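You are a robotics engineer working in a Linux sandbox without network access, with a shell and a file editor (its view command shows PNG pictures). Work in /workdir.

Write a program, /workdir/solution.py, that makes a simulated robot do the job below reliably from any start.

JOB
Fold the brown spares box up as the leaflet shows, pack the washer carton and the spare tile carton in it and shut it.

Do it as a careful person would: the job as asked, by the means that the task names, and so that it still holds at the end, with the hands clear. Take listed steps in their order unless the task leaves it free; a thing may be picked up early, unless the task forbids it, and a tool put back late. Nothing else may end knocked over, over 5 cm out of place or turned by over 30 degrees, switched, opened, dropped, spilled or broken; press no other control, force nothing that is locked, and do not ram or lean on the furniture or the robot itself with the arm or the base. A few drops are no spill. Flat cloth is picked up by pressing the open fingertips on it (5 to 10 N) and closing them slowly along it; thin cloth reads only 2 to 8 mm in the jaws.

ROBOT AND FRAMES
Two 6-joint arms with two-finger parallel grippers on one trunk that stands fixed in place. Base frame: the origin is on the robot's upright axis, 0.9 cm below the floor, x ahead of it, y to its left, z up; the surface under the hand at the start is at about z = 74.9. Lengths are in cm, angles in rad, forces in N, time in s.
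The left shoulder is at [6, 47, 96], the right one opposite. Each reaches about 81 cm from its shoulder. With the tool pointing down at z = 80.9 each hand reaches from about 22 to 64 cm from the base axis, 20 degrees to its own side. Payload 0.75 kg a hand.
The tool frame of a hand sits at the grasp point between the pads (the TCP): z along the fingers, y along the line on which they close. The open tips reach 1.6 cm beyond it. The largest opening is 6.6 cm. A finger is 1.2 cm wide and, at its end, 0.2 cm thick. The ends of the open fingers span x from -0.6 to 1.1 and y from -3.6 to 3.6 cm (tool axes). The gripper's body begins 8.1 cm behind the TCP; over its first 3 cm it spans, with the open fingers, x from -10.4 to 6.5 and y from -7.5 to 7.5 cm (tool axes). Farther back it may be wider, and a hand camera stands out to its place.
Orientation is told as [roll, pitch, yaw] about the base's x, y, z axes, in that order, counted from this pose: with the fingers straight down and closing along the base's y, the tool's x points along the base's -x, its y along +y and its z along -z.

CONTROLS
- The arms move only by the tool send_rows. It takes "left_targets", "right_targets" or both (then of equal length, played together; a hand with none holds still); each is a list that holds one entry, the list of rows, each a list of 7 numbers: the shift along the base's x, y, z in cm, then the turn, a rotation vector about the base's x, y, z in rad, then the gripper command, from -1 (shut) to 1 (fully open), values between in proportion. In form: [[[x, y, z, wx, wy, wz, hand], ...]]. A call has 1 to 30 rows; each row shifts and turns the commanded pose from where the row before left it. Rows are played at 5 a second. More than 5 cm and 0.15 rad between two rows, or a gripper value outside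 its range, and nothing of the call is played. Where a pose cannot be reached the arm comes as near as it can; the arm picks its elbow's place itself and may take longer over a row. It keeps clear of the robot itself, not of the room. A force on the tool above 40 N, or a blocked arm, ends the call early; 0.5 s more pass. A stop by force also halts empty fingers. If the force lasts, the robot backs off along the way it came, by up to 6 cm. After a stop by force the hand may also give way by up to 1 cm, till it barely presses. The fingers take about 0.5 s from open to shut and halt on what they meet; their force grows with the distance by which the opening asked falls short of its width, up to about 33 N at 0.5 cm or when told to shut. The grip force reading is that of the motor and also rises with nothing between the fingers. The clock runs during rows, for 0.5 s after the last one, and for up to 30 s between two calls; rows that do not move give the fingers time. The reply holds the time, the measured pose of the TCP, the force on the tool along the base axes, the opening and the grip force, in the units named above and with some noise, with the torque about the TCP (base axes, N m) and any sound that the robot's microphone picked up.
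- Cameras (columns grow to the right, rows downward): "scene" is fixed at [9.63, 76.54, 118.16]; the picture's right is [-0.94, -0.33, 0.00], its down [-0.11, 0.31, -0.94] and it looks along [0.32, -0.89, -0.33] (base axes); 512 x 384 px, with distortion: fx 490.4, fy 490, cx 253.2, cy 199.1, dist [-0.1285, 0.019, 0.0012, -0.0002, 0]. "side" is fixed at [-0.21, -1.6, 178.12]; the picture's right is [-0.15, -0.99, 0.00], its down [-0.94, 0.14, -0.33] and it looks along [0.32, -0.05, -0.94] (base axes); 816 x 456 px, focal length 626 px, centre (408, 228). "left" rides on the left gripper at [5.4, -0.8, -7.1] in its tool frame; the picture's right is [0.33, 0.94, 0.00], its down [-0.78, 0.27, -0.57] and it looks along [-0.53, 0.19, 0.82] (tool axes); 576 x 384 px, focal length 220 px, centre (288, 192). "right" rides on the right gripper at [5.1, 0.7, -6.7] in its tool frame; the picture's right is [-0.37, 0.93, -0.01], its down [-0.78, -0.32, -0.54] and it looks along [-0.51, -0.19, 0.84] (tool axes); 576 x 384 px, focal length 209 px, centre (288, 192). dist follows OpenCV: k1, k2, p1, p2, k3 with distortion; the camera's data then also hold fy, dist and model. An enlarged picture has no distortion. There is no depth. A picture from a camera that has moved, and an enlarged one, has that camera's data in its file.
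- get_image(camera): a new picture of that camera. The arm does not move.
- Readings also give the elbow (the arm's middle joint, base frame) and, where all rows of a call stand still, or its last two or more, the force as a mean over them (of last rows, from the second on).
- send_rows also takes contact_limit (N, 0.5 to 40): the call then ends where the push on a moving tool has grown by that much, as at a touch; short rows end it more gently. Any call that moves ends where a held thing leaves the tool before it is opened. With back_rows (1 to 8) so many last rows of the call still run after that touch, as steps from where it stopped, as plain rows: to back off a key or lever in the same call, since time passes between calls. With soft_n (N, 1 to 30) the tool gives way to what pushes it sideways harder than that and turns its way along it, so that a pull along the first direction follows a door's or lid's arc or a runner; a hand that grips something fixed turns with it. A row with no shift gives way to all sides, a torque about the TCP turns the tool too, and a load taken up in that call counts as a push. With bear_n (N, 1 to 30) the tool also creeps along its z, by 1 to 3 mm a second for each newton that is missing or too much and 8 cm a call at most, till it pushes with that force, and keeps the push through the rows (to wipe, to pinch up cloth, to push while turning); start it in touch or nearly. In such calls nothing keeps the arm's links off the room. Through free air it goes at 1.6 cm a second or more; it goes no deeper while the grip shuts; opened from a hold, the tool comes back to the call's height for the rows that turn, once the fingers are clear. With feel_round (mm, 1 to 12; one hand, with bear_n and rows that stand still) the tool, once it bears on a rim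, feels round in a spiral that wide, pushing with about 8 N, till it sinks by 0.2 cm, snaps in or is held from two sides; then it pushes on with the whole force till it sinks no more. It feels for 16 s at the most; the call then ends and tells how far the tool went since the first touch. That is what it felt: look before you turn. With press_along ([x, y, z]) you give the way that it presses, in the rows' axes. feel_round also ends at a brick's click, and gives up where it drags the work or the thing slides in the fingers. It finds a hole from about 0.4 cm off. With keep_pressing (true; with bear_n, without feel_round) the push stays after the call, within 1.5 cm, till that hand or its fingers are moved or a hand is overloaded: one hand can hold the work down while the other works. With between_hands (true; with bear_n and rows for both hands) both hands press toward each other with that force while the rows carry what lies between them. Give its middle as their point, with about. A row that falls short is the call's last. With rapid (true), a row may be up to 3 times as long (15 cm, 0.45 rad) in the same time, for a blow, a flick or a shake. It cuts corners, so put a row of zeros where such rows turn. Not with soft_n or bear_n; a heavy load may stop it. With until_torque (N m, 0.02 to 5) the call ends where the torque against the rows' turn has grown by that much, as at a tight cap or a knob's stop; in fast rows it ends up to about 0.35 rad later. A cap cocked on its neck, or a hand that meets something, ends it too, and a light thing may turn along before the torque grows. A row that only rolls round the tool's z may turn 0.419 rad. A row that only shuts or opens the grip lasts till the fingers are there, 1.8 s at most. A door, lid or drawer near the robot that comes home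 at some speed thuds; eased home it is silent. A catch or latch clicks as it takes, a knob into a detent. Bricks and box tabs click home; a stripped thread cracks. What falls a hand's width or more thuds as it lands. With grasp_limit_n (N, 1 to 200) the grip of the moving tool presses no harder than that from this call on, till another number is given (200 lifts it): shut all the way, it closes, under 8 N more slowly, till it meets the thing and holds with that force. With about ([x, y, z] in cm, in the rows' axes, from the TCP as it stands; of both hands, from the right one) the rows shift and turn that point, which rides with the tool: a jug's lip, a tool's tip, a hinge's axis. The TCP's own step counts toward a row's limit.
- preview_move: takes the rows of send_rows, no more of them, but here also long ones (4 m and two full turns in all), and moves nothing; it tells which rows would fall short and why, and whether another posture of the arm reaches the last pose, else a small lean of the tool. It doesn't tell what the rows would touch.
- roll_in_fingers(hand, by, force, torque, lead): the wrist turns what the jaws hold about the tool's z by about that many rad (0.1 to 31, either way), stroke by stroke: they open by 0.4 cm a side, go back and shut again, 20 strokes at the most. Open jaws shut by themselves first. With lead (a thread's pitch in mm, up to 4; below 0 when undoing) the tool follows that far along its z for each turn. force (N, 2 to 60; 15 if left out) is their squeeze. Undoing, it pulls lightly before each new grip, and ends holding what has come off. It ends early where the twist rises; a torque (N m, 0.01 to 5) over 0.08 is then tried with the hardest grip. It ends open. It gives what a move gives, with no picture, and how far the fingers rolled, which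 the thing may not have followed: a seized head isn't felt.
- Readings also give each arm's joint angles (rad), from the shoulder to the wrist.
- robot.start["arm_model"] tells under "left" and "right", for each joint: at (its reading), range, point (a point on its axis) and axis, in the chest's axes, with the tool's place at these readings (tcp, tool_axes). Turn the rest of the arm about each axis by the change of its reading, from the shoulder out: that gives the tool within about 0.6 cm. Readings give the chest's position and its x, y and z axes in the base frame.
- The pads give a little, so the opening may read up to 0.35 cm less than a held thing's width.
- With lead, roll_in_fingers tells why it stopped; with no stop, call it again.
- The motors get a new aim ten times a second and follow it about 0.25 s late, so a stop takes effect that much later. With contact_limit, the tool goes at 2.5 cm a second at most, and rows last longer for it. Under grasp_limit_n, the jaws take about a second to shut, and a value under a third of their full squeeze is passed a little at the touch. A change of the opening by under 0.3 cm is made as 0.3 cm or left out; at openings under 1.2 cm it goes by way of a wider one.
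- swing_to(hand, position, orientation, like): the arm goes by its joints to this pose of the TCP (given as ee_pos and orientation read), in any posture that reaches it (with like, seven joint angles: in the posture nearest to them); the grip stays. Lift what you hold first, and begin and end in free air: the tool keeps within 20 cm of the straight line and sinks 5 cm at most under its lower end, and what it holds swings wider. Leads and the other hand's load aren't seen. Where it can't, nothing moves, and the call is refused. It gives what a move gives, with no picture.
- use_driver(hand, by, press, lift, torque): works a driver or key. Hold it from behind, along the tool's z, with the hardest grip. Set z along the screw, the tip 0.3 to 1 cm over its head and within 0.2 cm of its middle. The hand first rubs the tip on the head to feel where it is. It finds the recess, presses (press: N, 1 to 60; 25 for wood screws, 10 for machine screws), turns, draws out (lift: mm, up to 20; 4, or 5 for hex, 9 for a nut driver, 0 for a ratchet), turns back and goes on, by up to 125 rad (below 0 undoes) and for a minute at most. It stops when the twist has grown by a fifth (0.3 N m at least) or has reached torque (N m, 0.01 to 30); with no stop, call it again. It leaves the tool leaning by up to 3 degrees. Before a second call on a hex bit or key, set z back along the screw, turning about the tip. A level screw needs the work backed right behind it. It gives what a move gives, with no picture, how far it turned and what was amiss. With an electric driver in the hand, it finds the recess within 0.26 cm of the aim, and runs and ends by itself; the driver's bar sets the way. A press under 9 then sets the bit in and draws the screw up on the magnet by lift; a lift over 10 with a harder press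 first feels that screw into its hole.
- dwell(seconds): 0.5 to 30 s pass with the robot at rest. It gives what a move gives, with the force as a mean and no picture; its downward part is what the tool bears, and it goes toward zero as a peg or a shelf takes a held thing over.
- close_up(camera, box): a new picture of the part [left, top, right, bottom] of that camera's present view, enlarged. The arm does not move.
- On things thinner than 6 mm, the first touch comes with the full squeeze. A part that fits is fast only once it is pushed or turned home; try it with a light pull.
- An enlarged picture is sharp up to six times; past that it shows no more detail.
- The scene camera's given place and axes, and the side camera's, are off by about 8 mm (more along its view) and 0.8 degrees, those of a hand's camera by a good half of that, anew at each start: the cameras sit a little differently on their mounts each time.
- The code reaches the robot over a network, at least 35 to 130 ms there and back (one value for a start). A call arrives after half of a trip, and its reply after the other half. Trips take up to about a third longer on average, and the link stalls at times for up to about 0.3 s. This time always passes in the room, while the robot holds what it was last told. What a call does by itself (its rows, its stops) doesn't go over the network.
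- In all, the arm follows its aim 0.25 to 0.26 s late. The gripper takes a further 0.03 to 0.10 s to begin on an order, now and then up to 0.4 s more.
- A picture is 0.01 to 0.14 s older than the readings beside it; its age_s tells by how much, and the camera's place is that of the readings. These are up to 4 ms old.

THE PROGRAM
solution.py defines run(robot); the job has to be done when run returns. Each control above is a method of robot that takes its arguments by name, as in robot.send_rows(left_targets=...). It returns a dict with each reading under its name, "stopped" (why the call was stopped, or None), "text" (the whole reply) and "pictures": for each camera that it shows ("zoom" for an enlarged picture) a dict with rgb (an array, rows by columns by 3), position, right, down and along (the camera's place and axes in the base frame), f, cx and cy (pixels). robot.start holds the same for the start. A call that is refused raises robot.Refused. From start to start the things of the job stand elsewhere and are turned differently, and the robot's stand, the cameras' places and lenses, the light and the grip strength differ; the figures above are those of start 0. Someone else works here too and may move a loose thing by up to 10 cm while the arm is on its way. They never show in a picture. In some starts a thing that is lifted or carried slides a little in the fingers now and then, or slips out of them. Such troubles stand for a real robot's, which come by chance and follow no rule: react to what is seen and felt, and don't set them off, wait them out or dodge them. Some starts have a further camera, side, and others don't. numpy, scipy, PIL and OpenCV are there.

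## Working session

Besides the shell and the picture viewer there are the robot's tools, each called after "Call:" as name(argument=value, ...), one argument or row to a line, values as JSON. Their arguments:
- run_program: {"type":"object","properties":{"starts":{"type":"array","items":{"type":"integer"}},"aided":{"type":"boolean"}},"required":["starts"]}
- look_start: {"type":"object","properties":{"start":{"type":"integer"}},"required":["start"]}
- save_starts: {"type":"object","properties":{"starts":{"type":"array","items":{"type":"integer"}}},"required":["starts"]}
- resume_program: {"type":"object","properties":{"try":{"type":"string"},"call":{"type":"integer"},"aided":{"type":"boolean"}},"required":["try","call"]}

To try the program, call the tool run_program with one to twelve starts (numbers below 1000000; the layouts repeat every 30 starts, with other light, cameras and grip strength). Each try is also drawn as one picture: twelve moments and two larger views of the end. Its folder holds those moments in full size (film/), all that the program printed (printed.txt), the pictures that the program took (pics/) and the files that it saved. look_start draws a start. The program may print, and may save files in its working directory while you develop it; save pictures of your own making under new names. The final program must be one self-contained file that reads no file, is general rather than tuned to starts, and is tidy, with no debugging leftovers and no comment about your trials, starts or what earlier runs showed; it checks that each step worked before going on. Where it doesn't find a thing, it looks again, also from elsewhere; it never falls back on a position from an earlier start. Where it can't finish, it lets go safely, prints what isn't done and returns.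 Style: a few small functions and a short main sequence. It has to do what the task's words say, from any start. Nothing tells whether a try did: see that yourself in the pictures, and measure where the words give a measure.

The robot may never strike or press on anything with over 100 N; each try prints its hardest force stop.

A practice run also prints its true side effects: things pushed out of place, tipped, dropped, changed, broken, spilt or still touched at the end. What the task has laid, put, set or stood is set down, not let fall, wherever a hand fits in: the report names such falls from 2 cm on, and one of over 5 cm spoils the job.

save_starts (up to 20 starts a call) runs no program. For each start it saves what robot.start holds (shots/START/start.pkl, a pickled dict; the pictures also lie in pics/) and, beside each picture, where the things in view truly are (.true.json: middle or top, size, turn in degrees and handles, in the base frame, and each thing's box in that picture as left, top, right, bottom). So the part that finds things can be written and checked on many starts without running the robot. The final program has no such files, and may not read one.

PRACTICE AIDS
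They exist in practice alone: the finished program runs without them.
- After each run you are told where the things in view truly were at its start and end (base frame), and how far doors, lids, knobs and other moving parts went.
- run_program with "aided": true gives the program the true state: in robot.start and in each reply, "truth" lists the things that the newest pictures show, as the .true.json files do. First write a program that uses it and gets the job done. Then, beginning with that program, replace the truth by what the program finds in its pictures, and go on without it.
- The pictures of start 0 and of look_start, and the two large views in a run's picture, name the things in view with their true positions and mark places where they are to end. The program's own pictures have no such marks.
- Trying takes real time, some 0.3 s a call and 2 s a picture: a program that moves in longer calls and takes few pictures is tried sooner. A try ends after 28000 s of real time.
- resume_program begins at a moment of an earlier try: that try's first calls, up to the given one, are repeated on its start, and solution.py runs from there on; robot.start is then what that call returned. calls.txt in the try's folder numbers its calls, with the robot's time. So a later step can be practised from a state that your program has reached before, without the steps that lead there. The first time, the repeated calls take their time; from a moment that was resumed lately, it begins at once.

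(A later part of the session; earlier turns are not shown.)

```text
truly, parts that move: brown spares box right side turns from 90 (shut) to 0 (open) degrees: -0 at the start, -0 to -0 on the way, -0 at the end; brown spares box right back ear turns from 90 (shut) to 0 (open) degrees: 0 at the start, 0 to 0 on the way, 0 at the end; brown spares box left front ear turns from 90 (shut) to 0 (open) degrees: -0 at the start, -0 to -0 on the way, -0 at the end; brown spares box right front ear turns from 90 (shut) to 0 (open) degrees: -0 at the start, -0 to -0 on the way, -0 at the end; brown spares box back wall turns from 90 (shut) to 0 (open) degrees: -0 at the start, -0 to -0 on the way, -0 at the end; brown spares box right lid wing turns from 90 (shut) to 0 (open) degrees: 0 at the start, 0 to 0 on the way, 0 at the end; brown spares box front wall turns from 90 (shut) to 0 (open) degrees: -0 at the start, -0 to -0 on the way, -0 at the end; brown spares box inner wall turns from 90 (shut) to 0 (open) degrees: 0 at the start, 0 to 0 on the way, 0 at the end
skip left (30, 70, 140, 12)

start 22: the program ran to its end; ended at 189 s after 64 calls; force stops 0; side effects: none; picture: runs/062_start22/film.png
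truly, at the start (base frame, cm): brown spares box middle [44.3, -16.8, 73.3], turned 23.0 degrees; washer carton middle [37.7, 21.9, 74.1], turned -8.0 degrees; brown spares box inside top [44.2, -16.6, 73.5], turned 23.0 degrees; spare tile carton middle [47.1, 23.2, 74.2], turned -63.0 degrees; brown spares box back wall middle [40.7, -8.6, 73.3], turned to -0.0 degrees (shut 90.0, open 0.0); brown spares box left back ear middle [31.7, -12.6, 73.3], turned to 0.0 degrees (shut 90.0, open 0.0); brown spares box left side middle [35.2, -20.7, 73.3], turned to -0.0 degrees (shut 90.0, open 0.0); brown spares box lid middle [37.4, -0.9, 73.3], turned to -0.0 degrees (shut 90.0, open 0.0); brown spares box left lid wing middle [29.2, -4.2, 73.3], turned to 0.0 degrees (shut 90.0, open 0.0); brown spares box front wall middle [47.9, -25.0, 73.3], turned to -0.0 degrees (shut 90.0, open 0.0); brown spares box right back ear middle [49.8, -4.7, 73.3], turned to 0.0 degrees (shut 90.0, open 0.0); brown spares box right side middle [53.4, -12.8, 73.3], turned to -0.0 degrees (shut 90.0, open 0.0); brown spares box left front ear middle [38.9, -29.1, 73.3], turned to -0.0 degrees (shut 90.0, open 0.0); brown spares box wall top middle [48.9, -27.3, 73.3], turned to -0.0 degrees (shut 90.0, open 0.0); brown spares box right lid wing middle [45.4, 2.9, 73.3], turned to 0.0 degrees (shut 90.0, open 0.0); brown spares box inner wall middle [49.9, -29.7, 73.3], turned to 0.0 degrees (shut 90.0, open 0.0)
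truly, at the end (base frame, cm): brown spares box middle [44.3, -16.8, 73.3], turned 23.0 degrees; washer carton middle [37.7, 21.9, 74.1], turned -8.0 degrees; brown spares box inside top [44.2, -16.6, 73.5], turned 23.0 degrees; spare tile carton middle [47.1, 23.2, 74.2], turned -63.0 degrees; valve housing middle [33.9, -45.1, 76.6], turned -39.0 degrees; yellow float middle [24.5, -41.2, 74.6], turned -122.0 degrees; plunger tube middle [44.0, -41.2, 77.8], turned -81.0 degrees; brown spares box left front ear middle [38.9, -29.1, 73.3], turned to -0.0 degrees (shut 90.0, open 0.0); seal ring middle [23.4, -49.8, 73.6], turned -118.0 degrees; brown spares box left side middle [35.2, -20.7, 73.3], turned to -0.0 degrees (shut 90.0, open 0.0); ring weight middle [37.4, -55.0, 73.8], turned -127.0 degrees; brown spares box inner wall middle [49.9, -29.7, 73.3], turned to 0.0 degrees (shut 90.0, open 0.0); brown spares box wall top middle [48.9, -27.3, 73.3], turned to -0.0 degrees (shut 90.0, open 0.0); brown spares box front wall middle [47.9, -25.0, 73.3], turned to -0.0 degrees (shut 90.0, open 0.0); brown spares box left back ear middle [31.7, -12.6, 73.3], turned to 0.0 degrees (shut 90.0, open 0.0); leaflet middle [59.1, -53.0, 86.5], turned -88.0 degrees
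truly, parts that move: brown spares box back wall turns from 90 (shut) to 0 (open) degrees: -0 at the start, -0 to -0 on the way, -0 at the end; brown spares box left back ear turns from 90 (shut) to 0 (open) degrees: 0 at the start, 0 to 0 on the way, 0 at the end; brown spares box left side turns from 90 (shut) to 0 (open) degrees: -0 at the start, -0 to -0 on the way, -0 at the end; brown spares box lid turns from 90 (shut) to 0 (open) degrees: -0 at the start, -0 to -0 on the way, -0 at the end; brown spares box left lid wing turns from 90 (shut) to 0 (open) degrees: 0 at the start, 0 to 0 on the way, 0 at the end; brown spares box front wall turns from 90 (shut) to 0 (open) degrees: -0 at the start, -0 to -0 on the way, -0 at the end; brown spares box right back ear turns from 90 (shut) to 0 (open) degrees: 0 at the start, 0 to 0 on the way, 0 at the end; brown spares box right side turns from 90 (shut) to 0 (open) degrees: -0 at the start, -0 to -0 on the way, -0 at the end
skip right (30, -70, -140, 12)

start 15: the program ran to its end; ended at 185 s after 59 calls; force stops 0; side effects: none; picture: runs/062_start15/film.png
truly, at the start (base frame, cm): brown spares box middle [36.4, -13.3, 75.1], turned -174.0 degrees; washer carton middle [29.7, 14.6, 75.8], turned -29.0 degrees; brown spares box inside top [36.4, -13.4, 75.2], turned -174.0 degrees; spare tile carton middle [47.5, 10.8, 75.9], turned 46.0 degrees; brown spares box back wall middle [37.4, -22.1, 75.1], turned to -0.0 degrees (shut 90.0, open 0.0); brown spares box left back ear middle [47.2, -21.0, 75.1], turned to 0.0 degrees (shut 90.0, open 0.0); brown spares box lid middle [38.3, -30.5, 75.1], turned to -0.0 degrees (shut 90.0, open 0.0); brown spares box left lid wing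 middle [47.2, -29.8, 75.1], turned to 0.0 degrees (shut 90.0, open 0.0); brown spares box left side middle [46.2, -12.1, 75.1], turned to -0.0 degrees (shut 90.0, open 0.0); brown spares box right back ear middle [27.5, -23.2, 75.1], turned to 0.0 degrees (shut 90.0, open 0.0); brown spares box inner wall middle [34.8, 0.7, 75.1], turned to 0.0 degrees (shut 90.0, open 0.0); brown spares box right lid wing middle [29.5, -31.7, 75.1], turned to 0.0 degrees (shut 90.0, open 0.0); brown spares box wall top middle [35.1, -1.8, 75.1], turned to -0.0 degrees (shut 90.0, open 0.0); brown spares box right side middle [26.5, -14.4, 75.1], turned to -0.0 degrees (shut 90.0, open 0.0); brown spares box lid flap middle [39.2, -38.4, 75.1], turned to 0.0 degrees (shut 90.0, open 0.0); brown spares box front wall middle [35.4, -4.4, 75.1], turned to -0.0 degrees (shut 90.0, open 0.0)
truly, at the end (base frame, cm): brown spares box middle [36.4, -13.3, 75.1], turned -174.0 degrees; washer carton middle [29.7, 14.6, 75.8], turned -29.0 degrees; brown spares box inside top [36.4, -13.4, 75.2], turned -174.0 degrees; spare tile carton middle [47.5, 10.8, 75.9], turned 46.0 degrees; yellow float middle [34.8, -45.6, 76.3], turned -137.0 degrees; brown spares box right lid wing middle [29.5, -31.7, 75.1], turned to 0.0 degrees (shut 90.0, open 0.0); brown spares box lid flap middle [39.2, -38.4, 75.1], turned to 0.0 degrees (shut 90.0, open 0.0); brown spares box lid middle [38.3, -30.5, 75.1], turned to -0.0 degrees (shut 90.0, open 0.0); brown spares box right back ear middle [27.5, -23.2, 75.1], turned to 0.0 degrees (shut 90.0, open 0.0); valve housing middle [47.4, -48.9, 78.3], turned -85.0 degrees; brown spares box back wall middle [37.4, -22.1, 75.1], turned to -0.0 degrees (shut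 90.0, open 0.0); brown spares box left lid wing middle [47.2, -29.8, 75.1], turned to 0.0 degrees (shut 90.0, open 0.0); seal ring middle [41.1, -55.0, 75.3], turned -132.0 degrees; brown spares box right side middle [26.5, -14.4, 75.1], turned to -0.0 degrees (shut 90.0, open 0.0); plunger tube middle [54.9, -47.8, 79.2], turned -113.0 degrees; brown spares box left back ear middle [47.2, -21.0, 75.1], turned to 0.0 degrees (shut 90.0, open 0.0)
truly, parts that move: brown spares box back wall turns from 90 (shut) to 0 (open) degrees: -0 at the start, -0 to -0 on the way, -0 at the end; brown spares box left back ear turns from 90 (shut) to 0 (open) degrees: 0 at the start, 0 to 0 on the way, 0 at the end; brown spares box lid turns from 90 (shut) to 0 (open) degrees: -0 at the start, -0 to -0 on the way, -0 at the end; brown spares box left lid wing turns from 90 (shut) to 0 (open) degrees: 0 at the start, 0 to 0 on the way, 0 at the end; brown spares box left side turns from 90 (shut) to 0 (open) degrees: -0 at the start, -0 to -0 on the way, -0 at the end; brown spares box right back ear turns from 90 (shut) to 0 (open) degrees: 0 at the start, 0 to 0 on the way, 0 at the end; brown spares box inner wall turns from 90 (shut) to 0 (open) degrees: 0 at the start, 0 to 0 on the way, 0 at the end; brown spares box right lid wing turns from 90 (shut) to 0 (open) degrees: 0 at the start, 0 to 0 on the way, 0 at the end
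skip right (30, -70, -140, 12)
skip left (30, 70, 140, 12)

start 18: the program ran to its end; ended at 185 s after 60 calls; force stops 0; side effects: none; picture: runs/062_start18/film.png
truly, at the start (base frame, cm): brown spares box middle [37.8, -28.6, 74.6], turned -98.0 degrees; washer carton middle [38.8, -7.8, 75.5], turned -7.0 degrees; brown spares box inside top [38.0, -28.6, 74.8], turned -98.0 degrees; spare tile carton middle [45.4, 0.6, 75.4], turned -99.0 degrees; brown spares box right side middle [36.4, -38.4, 74.6], turned to -0.0 degrees (shut 90.0, open 0.0); brown spares box right back ear middle [45.2, -39.7, 74.6], turned to 0.0 degrees (shut 90.0, open 0.0); brown spares box back wall middle [46.6, -29.9, 74.6], turned to -0.0 degrees (shut 90.0, open 0.0); brown spares box right front ear middle [27.3, -37.1, 74.6], turned to -0.0 degrees (shut 90.0, open 0.0); brown spares box front wall middle [29.0, -27.3, 74.6], turned to -0.0 degrees (shut 90.0, open 0.0); brown spares box wall top middle [26.4, -27.0, 74.6], turned to -0.0 degrees (shut 90.0, open 0.0); brown spares box inner wall middle [23.9, -26.6, 74.6], turned to 0.0 degrees (shut 90.0, open 0.0); brown spares box left side middle [39.2, -18.8, 74.6], turned to -0.0 degrees (shut 90.0, open 0.0); brown spares box right lid wing middle [53.9, -39.9, 74.6], turned to 0.0 degrees (shut 90.0, open 0.0); brown spares box lid middle [54.9, -31.1, 74.6], turned to -0.0 degrees (shut 90.0, open 0.0); brown spares box left back ear middle [48.0, -20.1, 74.6], turned to 0.0 degrees (shut 90.0, open 0.0); valve housing middle [31.7, -57.1, 77.9], turned -120.0 degrees
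truly, at the end (base frame, cm): brown spares box middle [37.8, -28.6, 74.6], turned -98.0 degrees; washer carton middle [38.8, -7.8, 75.5], turned -7.0 degrees; brown spares box inside top [38.0, -28.6, 74.8], turned -98.0 degrees; spare tile carton middle [45.4, 0.6, 75.4], turned -99.0 degrees; brown spares box right front ear middle [27.3, -37.1, 74.6], turned to -0.0 degrees (shut 90.0, open 0.0); brown spares box right side middle [36.4, -38.4, 74.6], turned to -0.0 degrees (shut 90.0, open 0.0); brown spares box front wall middle [29.0, -27.3, 74.6], turned to -0.0 degrees (shut 90.0, open 0.0); brown spares box wall top middle [26.4, -27.0, 74.6], turned to -0.0 degrees (shut 90.0, open 0.0); yellow float middle [22.8, -50.5, 75.9], turned -159.0 degrees; brown spares box inner wall middle [23.9, -26.6, 74.6], turned to 0.0 degrees (shut 90.0, open 0.0); valve housing middle [31.7, -57.1, 77.9], turned -120.0 degrees; brown spares box right back ear middle [45.2, -39.7, 74.6], turned to 0.0 degrees (shut 90.0, open 0.0); brown spares box back wall middle [46.6, -29.9, 74.6], turned to -0.0 degrees (shut 90.0, open 0.0); brown spares box left front ear middle [30.1, -17.5, 74.6], turned to -0.0 degrees (shut 90.0, open 0.0); plunger tube middle [41.9, -59.8, 78.6], turned -106.0 degrees; brown spares box left side middle [39.2, -18.8, 74.6], turned to -0.0 degrees (shut 90.0, open 0.0)
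truly, parts that move: brown spares box right side turns from 90 (shut) to 0 (open) degrees: -0 at the start, -0 to -0 on the way, -0 at the end; brown spares box right back ear turns from 90 (shut) to 0 (open) degrees: 0 at the start, 0 to 0 on the way, 0 at the end; brown spares box back wall turns from 90 (shut) to 0 (open) degrees: -0 at the start, -0 to -0 on the way, -0 at the end; brown spares box right front ear turns from 90 (shut) to 0 (open) degrees: -0 at the start, -0 to -0 on the way, -0 at the end; brown spares box front wall turns from 90 (shut) to 0 (open) degrees: -0 at the start, -0 to -0 on the way, -0 at the end; brown spares box wall top turns from 90 (shut) to 0 (open) degrees: -0 at the start, -0 to -0 on the way, -0 at the end; brown spares box inner wall turns from 90 (shut) to 0 (open) degrees: 0 at the start, 0 to 0 on the way, 0 at the end; brown spares box left side turns from 90 (shut) to 0 (open) degrees: -0 at the start, -0 to -0 on the way, -0 at the end
skip left (30, 70, 140, 12)
skip left (32, 90, -70, 10)

start 6: the program ran to its end; ended at 186 s after 63 calls; force stops 0; side effects: none; picture: runs/062_start6/film.png
truly, at the start (base frame, cm): brown spares box middle [37.2, -13.5, 75.1], turned -87.0 degrees; washer carton middle [30.1, 13.2, 75.9], turned -129.0 degrees; brown spares box inside top [37.3, -13.5, 75.2], turned -87.0 degrees; spare tile carton middle [44.1, 23.0, 75.8], turned 88.0 degrees; brown spares box left side middle [36.6, -3.6, 75.1], turned to -0.0 degrees (shut 90.0, open 0.0); brown spares box front wall middle [28.2, -14.0, 75.1], turned to -0.0 degrees (shut 90.0, open 0.0); brown spares box left front ear middle [27.4, -4.1, 75.1], turned to -0.0 degrees (shut 90.0, open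 0.0); brown spares box wall top middle [25.7, -14.1, 75.1], turned to -0.0 degrees (shut 90.0, open 0.0); brown spares box inner wall middle [23.1, -14.2, 75.1], turned to 0.0 degrees (shut 90.0, open 0.0); brown spares box back wall middle [46.1, -13.0, 75.1], turned to -0.0 degrees (shut 90.0, open 0.0); brown spares box left back ear middle [45.5, -3.1, 75.1], turned to 0.0 degrees (shut 90.0, open 0.0); brown spares box right side middle [37.7, -23.4, 75.1], turned to -0.0 degrees (shut 90.0, open 0.0); brown spares box right front ear middle [28.5, -23.9, 75.1], turned to -0.0 degrees (shut 90.0, open 0.0); brown spares box right back ear middle [46.6, -22.8, 75.1], turned to 0.0 degrees (shut 90.0, open 0.0); valve housing middle [41.9, -30.8, 78.0], turned -81.0 degrees; brown spares box lid middle [54.5, -12.5, 75.1], turned to -0.0 degrees (shut 90.0, open 0.0)
truly, at the end (base frame, cm): brown spares box middle [37.2, -13.5, 75.1], turned -87.0 degrees; washer carton middle [30.1, 13.2, 75.9], turned -129.0 degrees; brown spares box inside top [37.3, -13.5, 75.2], turned -87.0 degrees; spare tile carton middle [44.1, 23.0, 75.8], turned 88.0 degrees; yellow float middle [28.0, -35.4, 76.4], turned -80.0 degrees; seal ring middle [33.7, -43.4, 75.3], turned -65.0 degrees; valve housing middle [41.9, -30.8, 78.0], turned -81.0 degrees; brown spares box right front ear middle [28.5, -23.9, 75.1], turned to -0.0 degrees (shut 90.0, open 0.0); ring weight middle [42.6, -49.2, 75.5], turned -79.0 degrees; brown spares box right side middle [37.7, -23.4, 75.1], turned to -0.0 degrees (shut 90.0, open 0.0); plunger tube middle [50.9, -42.3, 79.0], turned -142.0 degrees; brown spares box right back ear middle [46.6, -22.8, 75.1], turned to 0.0 degrees (shut 90.0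, open 0.0); brown spares box front wall middle [28.2, -14.0, 75.1], turned to -0.0 degrees (shut 90.0, open 0.0); brown spares box wall top middle [25.7, -14.1, 75.1], turned to -0.0 degrees (shut 90.0, open 0.0); valve base middle [41.2, -62.4, 78.7], turned -77.0 degrees; brown spares box inner wall middle [23.1, -14.2, 75.1], turned to 0.0 degrees (shut 90.0, open 0.0)
truly, parts that move: brown spares box left side turns from 90 (shut) to 0 (open) degrees: -0 at the start, -0 to -0 on the way, -0 at the end; brown spares box front wall turns from 90 (shut) to 0 (open) degrees: -0 at the start, -0 to -0 on the way, -0 at the end; brown spares box left front ear turns from 90 (shut) to 0 (open) degrees: -0 at the start, -0 to -0 on the way, -0 at the end; brown spares box wall top turns from 90 (shut) to 0 (open) degrees: -0 at the start, -0 to -0 on the way, -0 at the end; brown spares box inner wall turns from 90 (shut) to 0 (open) degrees: 0 at the start, 0 to 0 on the way, 0 at the end; brown spares box back wall turns from 90 (shut) to 0 (open) degrees: -0 at the start, -0 to -0 on the way, -0 at the end; brown spares box left back ear turns from 90 (shut) to 0 (open) degrees: 0 at the start, 0 to 0 on the way, 0 at the end; brown spares box right side turns from 90 (shut) to 0 (open) degrees: -0 at the start, -0 to -0 on the way, -0 at the end
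skip right (30, -70, -140, 12)
skip left (30, 70, 140, 12)

start 26: the program ran to its end; ended at 185 s after 61 calls; force stops 0; side effects: none; picture: runs/062_start26/film.png
truly, at the start (base frame, cm): brown spares box middle [37.5, -24.6, 73.8], turned -77.0 degrees; washer carton middle [39.3, -1.4, 74.6], turned -31.0 degrees; brown spares box inside top [37.7, -24.6, 73.9], turned -77.0 degrees; spare tile carton middle [48.2, 0.8, 74.6], turned 145.0 degrees; brown spares box right front ear middle [30.7, -36.3, 73.8], turned to -0.0 degrees (shut 90.0, open 0.0); brown spares box front wall middle [28.8, -26.6, 73.8], turned to -0.0 degrees (shut 90.0, open 0.0); brown spares box wall top middle [26.3, -27.2, 73.8], turned to -0.0 degrees (shut 90.0, open 0.0); brown spares box inner wall middle [23.8, -27.7, 73.8], turned to -0.0 degrees (shut 90.0, open 0.0); brown spares box right side middle [39.7, -34.3, 73.8], turned to -0.0 degrees (shut 90.0, open 0.0); valve housing middle [45.5, -42.5, 77.0], turned -41.0 degrees; yellow float middle [36.7, -47.7, 75.2], turned -35.0 degrees; brown spares box left front ear middle [26.4, -17.0, 73.8], turned to -0.0 degrees (shut 90.0, open 0.0); brown spares box right back ear middle [48.3, -32.3, 73.8], turned to 0.0 degrees (shut 90.0, open 0.0); brown spares box left side middle [35.3, -15.0, 73.8], turned to -0.0 degrees (shut 90.0, open 0.0); brown spares box back wall middle [46.2, -22.7, 73.8], turned to -0.0 degrees (shut 90.0, open 0.0); brown spares box left back ear middle [44.0, -13.0, 73.8], turned to 0.0 degrees (shut 90.0, open 0.0)
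truly, at the end (base frame, cm): brown spares box middle [37.5, -24.6, 73.8], turned -77.0 degrees; washer carton middle [46.0, -5.7, 74.6], turned -31.0 degrees; brown spares box inside top [37.7, -24.6, 73.9], turned -77.0 degrees; spare tile carton middle [48.2, 0.8, 74.6], turned 145.0 degrees; brown spares box right front ear middle [30.7, -36.3, 73.8], turned to -0.0 degrees (shut 90.0, open 0.0); yellow float middle [36.7, -47.7, 75.2], turned -35.0 degrees; valve housing middle [45.5, -42.5, 77.0], turned -41.0 degrees; brown spares box right side middle [39.7, -34.3, 73.8], turned to -0.0 degrees (shut 90.0, open 0.0); brown spares box front wall middle [28.8, -26.6, 73.8], turned to -0.0 degrees (shut 90.0, open 0.0); brown spares box wall top middle [26.3, -27.2, 73.8], turned to -0.0 degrees (shut 90.0, open 0.0); brown spares box inner wall middle [23.8, -27.7, 73.8], turned to -0.0 degrees (shut 90.0, open 0.0); brown spares box right back ear middle [48.3, -32.3, 73.8], turned to 0.0 degrees (shut 90.0, open 0.0); brown spares box left front ear middle [26.4, -17.0, 73.8], turned to -0.0 degrees (shut 90.0, open 0.0); brown spares box back wall middle [46.2, -22.7, 73.8], turned to -0.0 degrees (shut 90.0, open 0.0); seal ring middle [37.4, -60.2, 74.0], turned -69.0 degrees; ring weight middle [48.7, -53.3, 74.3], turned -56.0 degrees
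truly, parts that move: brown spares box right front ear turns from 90 (shut) to 0 (open) degrees: -0 at the start, -0 to -0 on the way, -0 at the end; brown spares box front wall turns from 90 (shut) to 0 (open) degrees: -0 at the start, -0 to -0 on the way, -0 at the end; brown spares box wall top turns from 90 (shut) to 0 (open) degrees: -0 at the start, -0 to -0 on the way, -0 at the end; brown spares box inner wall turns from 90 (shut) to 0 (open) degrees: -0 at the start, -0 to -0 on the way, -0 at the end; brown spares box right side turns from 90 (shut) to 0 (open) degrees: -0 at the start, -0 to -0 on the way, -0 at the end; brown spares box left front ear turns from 90 (shut) to 0 (open) degrees: -0 at the start, -0 to -0 on the way, -0 at the end; brown spares box right back ear turns from 90 (shut) to 0 (open) degrees: 0 at the start, 0 to 0 on the way, 0 at the end; brown spares box left side turns from 90 (shut) to 0 (open) degrees: -0 at the start, -0 to -0 on the way, -0 at the end
skip left (30, 70, 140, 12)
skip left (32, 90, -70, 10)

start 27: the program ran to its end; ended at 196 s after 65 calls; force stops 0; side effects: none; picture: runs/062_start27/film.png
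truly, at the start (base frame, cm): brown spares box middle [46.3, -20.1, 74.4], turned -110.0 degrees; washer carton middle [32.5, -2.6, 75.1], turned 179.0 degrees; brown spares box inside top [46.4, -20.2, 74.5], turned -110.0 degrees; spare tile carton middle [48.1, 4.5, 75.2], turned -101.0 degrees; brown spares box right front ear middle [34.3, -26.4, 74.4], turned to -0.0 degrees (shut 90.0, open 0.0); brown spares box right side middle [43.0, -29.5, 74.4], turned to -0.0 degrees (shut 90.0, open 0.0); brown spares box front wall middle [37.9, -17.1, 74.4], turned to -0.0 degrees (shut 90.0, open 0.0); brown spares box wall top middle [35.4, -16.3, 74.4], turned to -0.0 degrees (shut 90.0, open 0.0); brown spares box inner wall middle [33.0, -15.4, 74.4], turned to 0.0 degrees (shut 90.0, open 0.0); brown spares box right back ear middle [51.3, -32.4, 74.4], turned to 0.0 degrees (shut 90.0, open 0.0); brown spares box back wall middle [54.7, -23.1, 74.4], turned to -0.0 degrees (shut 90.0, open 0.0); brown spares box left front ear middle [40.9, -7.7, 74.4], turned to -0.0 degrees (shut 90.0, open 0.0); brown spares box left side middle [49.6, -10.8, 74.4], turned to -0.0 degrees (shut 90.0, open 0.0); plunger tube middle [48.6, -49.2, 78.2], turned -117.0 degrees; valve housing middle [39.0, -53.6, 77.4], turned -120.0 degrees; brown spares box right lid wing middle [59.9, -34.4, 74.4], turned to 0.0 degrees (shut 90.0, open 0.0)
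truly, at the end (base frame, cm): brown spares box middle [46.3, -20.1, 74.4], turned -110.0 degrees; washer carton middle [32.5, -2.6, 75.1], turned 179.0 degrees; brown spares box inside top [46.4, -20.2, 74.5], turned -110.0 degrees; spare tile carton middle [48.1, 4.5, 75.2], turned -101.0 degrees; yellow float middle [27.0, -51.8, 75.7], turned -72.0 degrees; valve housing middle [39.0, -53.6, 77.4], turned -120.0 degrees; brown spares box right front ear middle [34.3, -26.4, 74.4], turned to -0.0 degrees (shut 90.0, open 0.0); brown spares box right side middle [43.0, -29.5, 74.4], turned to -0.0 degrees (shut 90.0, open 0.0); plunger tube middle [48.6, -49.2, 78.2], turned -117.0 degrees; seal ring middle [24.8, -59.5, 74.6], turned -116.0 degrees; brown spares box right back ear middle [51.3, -32.4, 74.4], turned to 0.0 degrees (shut 90.0, open 0.0); brown spares box front wall middle [37.9, -17.1, 74.4], turned to -0.0 degrees (shut 90.0, open 0.0); brown spares box wall top middle [35.4, -16.3, 74.4], turned to -0.0 degrees (shut 90.0, open 0.0); brown spares box inner wall middle [33.0, -15.4, 74.4], turned to 0.0 degrees (shut 90.0, open 0.0); ring weight middle [35.5, -65.1, 74.8], turned -75.0 degrees; brown spares box back wall middle [54.7, -23.1, 74.4], turned to -0.0 degrees (shut 90.0, open 0.0)
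truly, parts that move: brown spares box right front ear turns from 90 (shut) to 0 (open) degrees: -0 at the start, -0 to -0 on the way, -0 at the end; brown spares box right side turns from 90 (shut) to 0 (open) degrees: -0 at the start, -0 to -0 on the way, -0 at the end; brown spares box front wall turns from 90 (shut) to 0 (open) degrees: -0 at the start, -0 to -0 on the way, -0 at the end; brown spares box wall top turns from 90 (shut) to 0 (open) degrees: -0 at the start, -0 to -0 on the way, -0 at the end; brown spares box inner wall turns from 90 (shut) to 0 (open) degrees: 0 at the start, 0 to 0 on the way, 0 at the end; brown spares box right back ear turns from 90 (shut) to 0 (open) degrees: 0 at the start, 0 to 0 on the way, 0 at the end; brown spares box back wall turns from 90 (shut) to 0 (open) degrees: -0 at the start, -0 to -0 on the way, -0 at the end; brown spares box left front ear turns from 90 (shut) to 0 (open) degrees: -0 at the start, -0 to -0 on the way, -0 at the end

start 20: the program ran to its end; ended at 172 s after 56 calls; force stops 0; side effects: none; picture: runs/062_start20/film.png
truly, at the start (base frame, cm): brown spares box middle [32.6, -14.6, 75.1], turned -84.0 degrees; washer carton middle [38.8, 10.9, 76.0], turned -150.0 degrees; brown spares box inside top [32.8, -14.5, 75.3], turned -84.0 degrees; spare tile carton middle [34.1, 24.7, 75.9], turned -99.0 degrees; brown spares box left side middle [31.5, -4.7, 75.1], turned to -0.0 degrees (shut 90.0, open 0.0); brown spares box left back ear middle [40.3, -3.7, 75.1], turned to 0.0 degrees (shut 90.0, open 0.0); brown spares box front wall middle [23.7, -15.6, 75.1], turned to -0.0 degrees (shut 90.0, open 0.0); brown spares box right side middle [33.7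, -24.4, 75.1], turned to -0.0 degrees (shut 90.0, open 0.0); brown spares box wall top middle [21.2, -15.9, 75.1], turned to -0.0 degrees (shut 90.0, open 0.0); brown spares box left front ear middle [22.4, -5.8, 75.1], turned to -0.0 degrees (shut 90.0, open 0.0); brown spares box right front ear middle [24.6, -25.4, 75.1], turned to -0.0 degrees (shut 90.0, open 0.0); brown spares box back wall middle [41.5, -13.6, 75.1], turned to -0.0 degrees (shut 90.0, open 0.0); leaflet middle [58.5, 26.7, 88.2], turned -94.0 degrees; brown spares box inner wall middle [18.6, -16.2, 75.1], turned to -0.0 degrees (shut 90.0, open 0.0); brown spares box right back ear middle [42.5, -23.4, 75.1], turned to 0.0 degrees (shut 90.0, open 0.0); brown spares box left lid wing middle [49.1, -3.8, 75.1], turned to 0.0 degrees (shut 90.0, open 0.0)
truly, at the end (base frame, cm): brown spares box middle [32.6, -14.6, 75.1], turned -84.0 degrees; washer carton middle [38.8, 10.9, 76.0], turned -150.0 degrees; brown spares box inside top [32.8, -14.5, 75.3], turned -84.0 degrees; spare tile carton middle [34.1, 24.7, 75.9], turned -99.0 degrees; yellow float middle [29.6, -39.1, 76.5], turned -83.0 degrees; valve housing middle [40.3, -35.4, 78.1], turned -53.0 degrees; brown spares box right front ear middle [24.6, -25.4, 75.1], turned to -0.0 degrees (shut 90.0, open 0.0); brown spares box right side middle [33.7, -24.4, 75.1], turned to -0.0 degrees (shut 90.0, open 0.0); ring weight middle [37.8, -50.6, 75.6], turned -103.0 degrees; plunger tube middle [50.9, -46.2, 79.3], turned -65.0 degrees; brown spares box right back ear middle [42.5, -23.4, 75.1], turned to 0.0 degrees (shut 90.0, open 0.0); seal ring middle [33.4, -56.9, 75.3], turned -42.0 degrees; leaflet middle [58.5, 26.7,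 88.2], turned -94.0 degrees; brown spares box front wall middle [23.7, -15.6, 75.1], turned to -0.0 degrees (shut 90.0, open 0.0); brown spares box wall top middle [21.2, -15.9, 75.1], turned to -0.0 degrees (shut 90.0, open 0.0); brown spares box inner wall middle [18.6, -16.2, 75.1], turned to -0.0 degrees (shut 90.0, open 0.0)
truly, parts that move: brown spares box left side turns from 90 (shut) to 0 (open) degrees: -0 at the start, -0 to -0 on the way, -0 at the end; brown spares box left back ear turns from 90 (shut) to 0 (open) degrees: 0 at the start, 0 to 0 on the way, 0 at the end; brown spares box front wall turns from 90 (shut) to 0 (open) degrees: -0 at the start, -0 to -0 on the way, -0 at the end; brown spares box right side turns from 90 (shut) to 0 (open) degrees: -0 at the start, -0 to -0 on the way, -0 at the end; brown spares box wall top turns from 90 (shut) to 0 (open) degrees: -0 at the start, -0 to -0 on the way, -0 at the end; brown spares box left front ear turns from 90 (shut) to 0 (open) degrees: -0 at the start, -0 to -0 on the way, -0 at the end; brown spares box right front ear turns from 90 (shut) to 0 (open) degrees: -0 at the start, -0 to -0 on the way, -0 at the end; brown spares box back wall turns from 90 (shut) to 0 (open) degrees: -0 at the start, -0 to -0 on the way, -0 at the end
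skip right (30, -80, 90, 14)
skip right (30, -70, -140, 12)
skip left (30, 70, 140, 12)
skip left (32, 90, -70, 10)

start 9: the program ran to its end; ended at 163 s after 56 calls; force stops 0; side effects: none; picture: runs/062_start9/film.png
truly, at the start (base frame, cm): brown spares box middle [32.9, -24.2, 74.3], turned -136.0 degrees; washer carton middle [32.3, -3.3, 75.2], turned 14.0 degrees; brown spares box inside top [33.0, -24.4, 74.5], turned -136.0 degrees; spare tile carton middle [40.6, -8.4, 75.2], turned 50.0 degrees; brown spares box right back ear middle [31.9, -37.5, 74.3], turned to 0.0 degrees (shut 90.0, open 0.0); brown spares box back wall middle [39.1, -30.7, 74.3], turned to -0.0 degrees (shut 90.0, open 0.0); brown spares box right lid wing middle [38.7, -43.1, 74.3], turned to 0.0 degrees (shut 90.0, open 0.0); brown spares box right side middle [25.8, -31.1, 74.3], turned to -0.0 degrees (shut 90.0, open 0.0); brown spares box lid middle [44.9, -36.7, 74.3], turned to -0.0 degrees (shut 90.0, open 0.0); brown spares box left front ear middle [33.7, -10.8, 74.3], turned to -0.0 degrees (shut 90.0, open 0.0); plunger tube middle [43.6, -53.4, 78.7], turned -93.0 degrees; brown spares box inner wall middle [23.2, -14.1, 74.3], turned to 0.0 degrees (shut 90.0, open 0.0); brown spares box left back ear middle [46.2, -23.8, 74.3], turned to 0.0 degrees (shut 90.0, open 0.0); brown spares box wall top middle [24.9, -15.9, 74.3], turned to -0.0 degrees (shut 90.0, open 0.0); brown spares box lid flap middle [50.4, -42.5, 74.3], turned to 0.0 degrees (shut 90.0, open 0.0); brown spares box left lid wing middle [51.5, -30.8, 74.3], turned to 0.0 degrees (shut 90.0, open 0.0)
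truly, at the end (base frame, cm): brown spares box middle [32.9, -24.2, 74.3], turned -136.0 degrees; washer carton middle [32.3, -3.3, 75.2], turned 14.0 degrees; brown spares box inside top [33.0, -24.4, 74.5], turned -136.0 degrees; spare tile carton middle [40.6, -8.4, 75.2], turned 50.0 degrees; brown spares box right back ear middle [31.9, -37.5, 74.3], turned to 0.0 degrees (shut 90.0, open 0.0); brown spares box right side middle [25.8, -31.1, 74.3], turned to -0.0 degrees (shut 90.0, open 0.0); brown spares box right lid wing middle [38.7, -43.1, 74.3], turned to 0.0 degrees (shut 90.0, open 0.0); brown spares box back wall middle [39.1, -30.7, 74.3], turned to -0.0 degrees (shut 90.0, open 0.0); brown spares box lid middle [44.9, -36.7, 74.3], turned to -0.0 degrees (shut 90.0, open 0.0); plunger tube middle [43.6, -53.4, 78.7], turned -93.0 degrees; brown spares box right front ear middle [19.4, -24.5, 74.3], turned to -0.0 degrees (shut 90.0, open 0.0); yellow float middle [21.2, -57.8, 75.7], turned -44.0 degrees; valve housing middle [38.5, -60.6, 77.3], turned -151.0 degrees; brown spares box front wall middle [26.7, -17.8, 74.3], turned to -0.0 degrees (shut 90.0, open 0.0); brown spares box lid flap middle [50.4, -42.5, 74.3], turned to 0.0 degrees (shut 90.0, open 0.0); brown spares box left back ear middle [46.2, -23.8, 74.3], turned to 0.0 degrees (shut 90.0, open 0.0)
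truly, parts that move: brown spares box right back ear turns from 90 (shut) to 0 (open) degrees: 0 at the start, 0 to 0 on the way, 0 at the end; brown spares box back wall turns from 90 (shut) to 0 (open) degrees: -0 at the start, -0 to -0 on the way, -0 at the end; brown spares box right lid wing turns from 90 (shut) to 0 (open) degrees: 0 at the start, 0 to 0 on the way, 0 at the end; brown spares box right side turns from 90 (shut) to 0 (open) degrees: -0 at the start, -0 to -0 on the way, -0 at the end; brown spares box lid turns from 90 (shut) to 0 (open) degrees: -0 at the start, -0 to -0 on the way, -0 at the end; brown spares box left front ear turns from 90 (shut) to 0 (open) degrees: -0 at the start, -0 to -0 on the way, -0 at the end; brown spares box inner wall turns from 90 (shut) to 0 (open) degrees: 0 at the start, 0 to 0 on the way, 0 at the end; brown spares box left back ear turns from 90 (shut) to 0 (open) degrees: 0 at the start, 0 to 0 on the way, 0 at the end
skip right (30, -80, 90, 14)
skip right (30, -70, -140, 12)
skip left (30, 70, 140, 12)
skip left (32, 90, -70, 10)

start 19: the program ran to its end; ended at 170 s after 56 calls; force stops 0; side effects: none; picture: runs/062_start19/film.png
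truly, at the start (base frame, cm): brown spares box middle [31.1, -7.0, 73.6], turned -90.0 degrees; washer carton middle [45.2, 9.3, 74.4], turned -73.0 degrees; brown spares box inside top [31.3, -7.0, 73.8], turned -90.0 degrees; spare tile carton middle [31.3, 19.4, 74.4], turned -105.0 degrees; brown spares box right side middle [31.1, -16.9, 73.6], turned to -0.0 degrees (shut 90.0, open 0.0); leaflet middle [62.7, 27.7, 86.7], turned -91.0 degrees; brown spares box right back ear middle [40.0, -16.8, 73.6], turned to 0.0 degrees (shut 90.0, open 0.0); brown spares box back wall middle [40.0, -7.0, 73.6], turned to -0.0 degrees (shut 90.0, open 0.0); brown spares box right front ear middle [22.0, -16.9, 73.6], turned to -0.0 degrees (shut 90.0, open 0.0); brown spares box front wall middle [22.2, -7.0, 73.6], turned to -0.0 degrees (shut 90.0, open 0.0); brown spares box wall top middle [19.6, -7.0, 73.6], turned to -0.0 degrees (shut 90.0, open 0.0); valve housing middle [37.0, -33.2, 76.9], turned -64.0 degrees; brown spares box right lid wing middle [48.7, -15.8, 73.6], turned to 0.0 degrees (shut 90.0, open 0.0); brown spares box left side middle [31.1, 2.9, 73.6], turned to -0.0 degrees (shut 90.0, open 0.0); brown spares box lid middle [48.4, -6.9, 73.6], turned to -0.0 degrees (shut 90.0, open 0.0); brown spares box inner wall middle [17.0, -7.0, 73.6], turned to -0.0 degrees (shut 90.0, open 0.0)
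truly, at the end (base frame, cm): brown spares box middle [31.1, -7.0, 73.6], turned -90.0 degrees; washer carton middle [45.2, 9.3, 74.4], turned -73.0 degrees; brown spares box inside top [31.3, -7.0, 73.8], turned -90.0 degrees; spare tile carton middle [31.3, 19.4, 74.4], turned -105.0 degrees; valve housing middle [37.0, -33.2, 76.9], turned -64.0 degrees; yellow float middle [29.9, -36.1, 75.1], turned -150.0 degrees; plunger tube middle [42.7, -41.1, 77.4], turned -103.0 degrees; ring weight middle [39.4, -47.5, 74.0], turned -79.0 degrees; seal ring middle [27.8, -53.0, 73.9], turned -120.0 degrees; brown spares box right side middle [31.1, -16.9, 73.6], turned to -0.0 degrees (shut 90.0, open 0.0); leaflet middle [58.9, -47.8, 86.7], turned -82.0 degrees; valve base middle [37.1, -61.7, 77.7], turned -40.0 degrees; brown spares box right front ear middle [22.0, -16.9, 73.6], turned to -0.0 degrees (shut 90.0, open 0.0); brown spares box right back ear middle [40.0, -16.8, 73.6], turned to 0.0 degrees (shut 90.0, open 0.0); leaflet middle [62.7, 27.7, 86.7], turned -91.0 degrees; brown spares box right lid wing middle [48.7, -15.8, 73.6], turned to 0.0 degrees (shut 90.0, open 0.0)
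truly, parts that move: brown spares box right side turns from 90 (shut) to 0 (open) degrees: -0 at the start, -0 to -0 on the way, -0 at the end; brown spares box right back ear turns from 90 (shut) to 0 (open) degrees: 0 at the start, 0 to 0 on the way, 0 at the end; brown spares box back wall turns from 90 (shut) to 0 (open) degrees: -0 at the start, -0 to -0 on the way, -0 at the end; brown spares box right front ear turns from 90 (shut) to 0 (open) degrees: -0 at the start, -0 to -0 on the way, -0 at the end; brown spares box front wall turns from 90 (shut) to 0 (open) degrees: -0 at the start, -0 to -0 on the way, -0 at the end; brown spares box wall top turns from 90 (shut) to 0 (open) degrees: -0 at the start, -0 to -0 on the way, -0 at the end; brown spares box right lid wing turns from 90 (shut) to 0 (open) degrees: 0 at the start, 0 to 0 on the way, 0 at the end; brown spares box left side turns from 90 (shut) to 0 (open) degrees: -0 at the start, -0 to -0 on the way, -0 at the end
skip right (30, -80, 90, 14)
skip right (30, -70, -140, 12)
skip left (30, 70, 140, 12)
skip left (32, 90, -70, 10)
```

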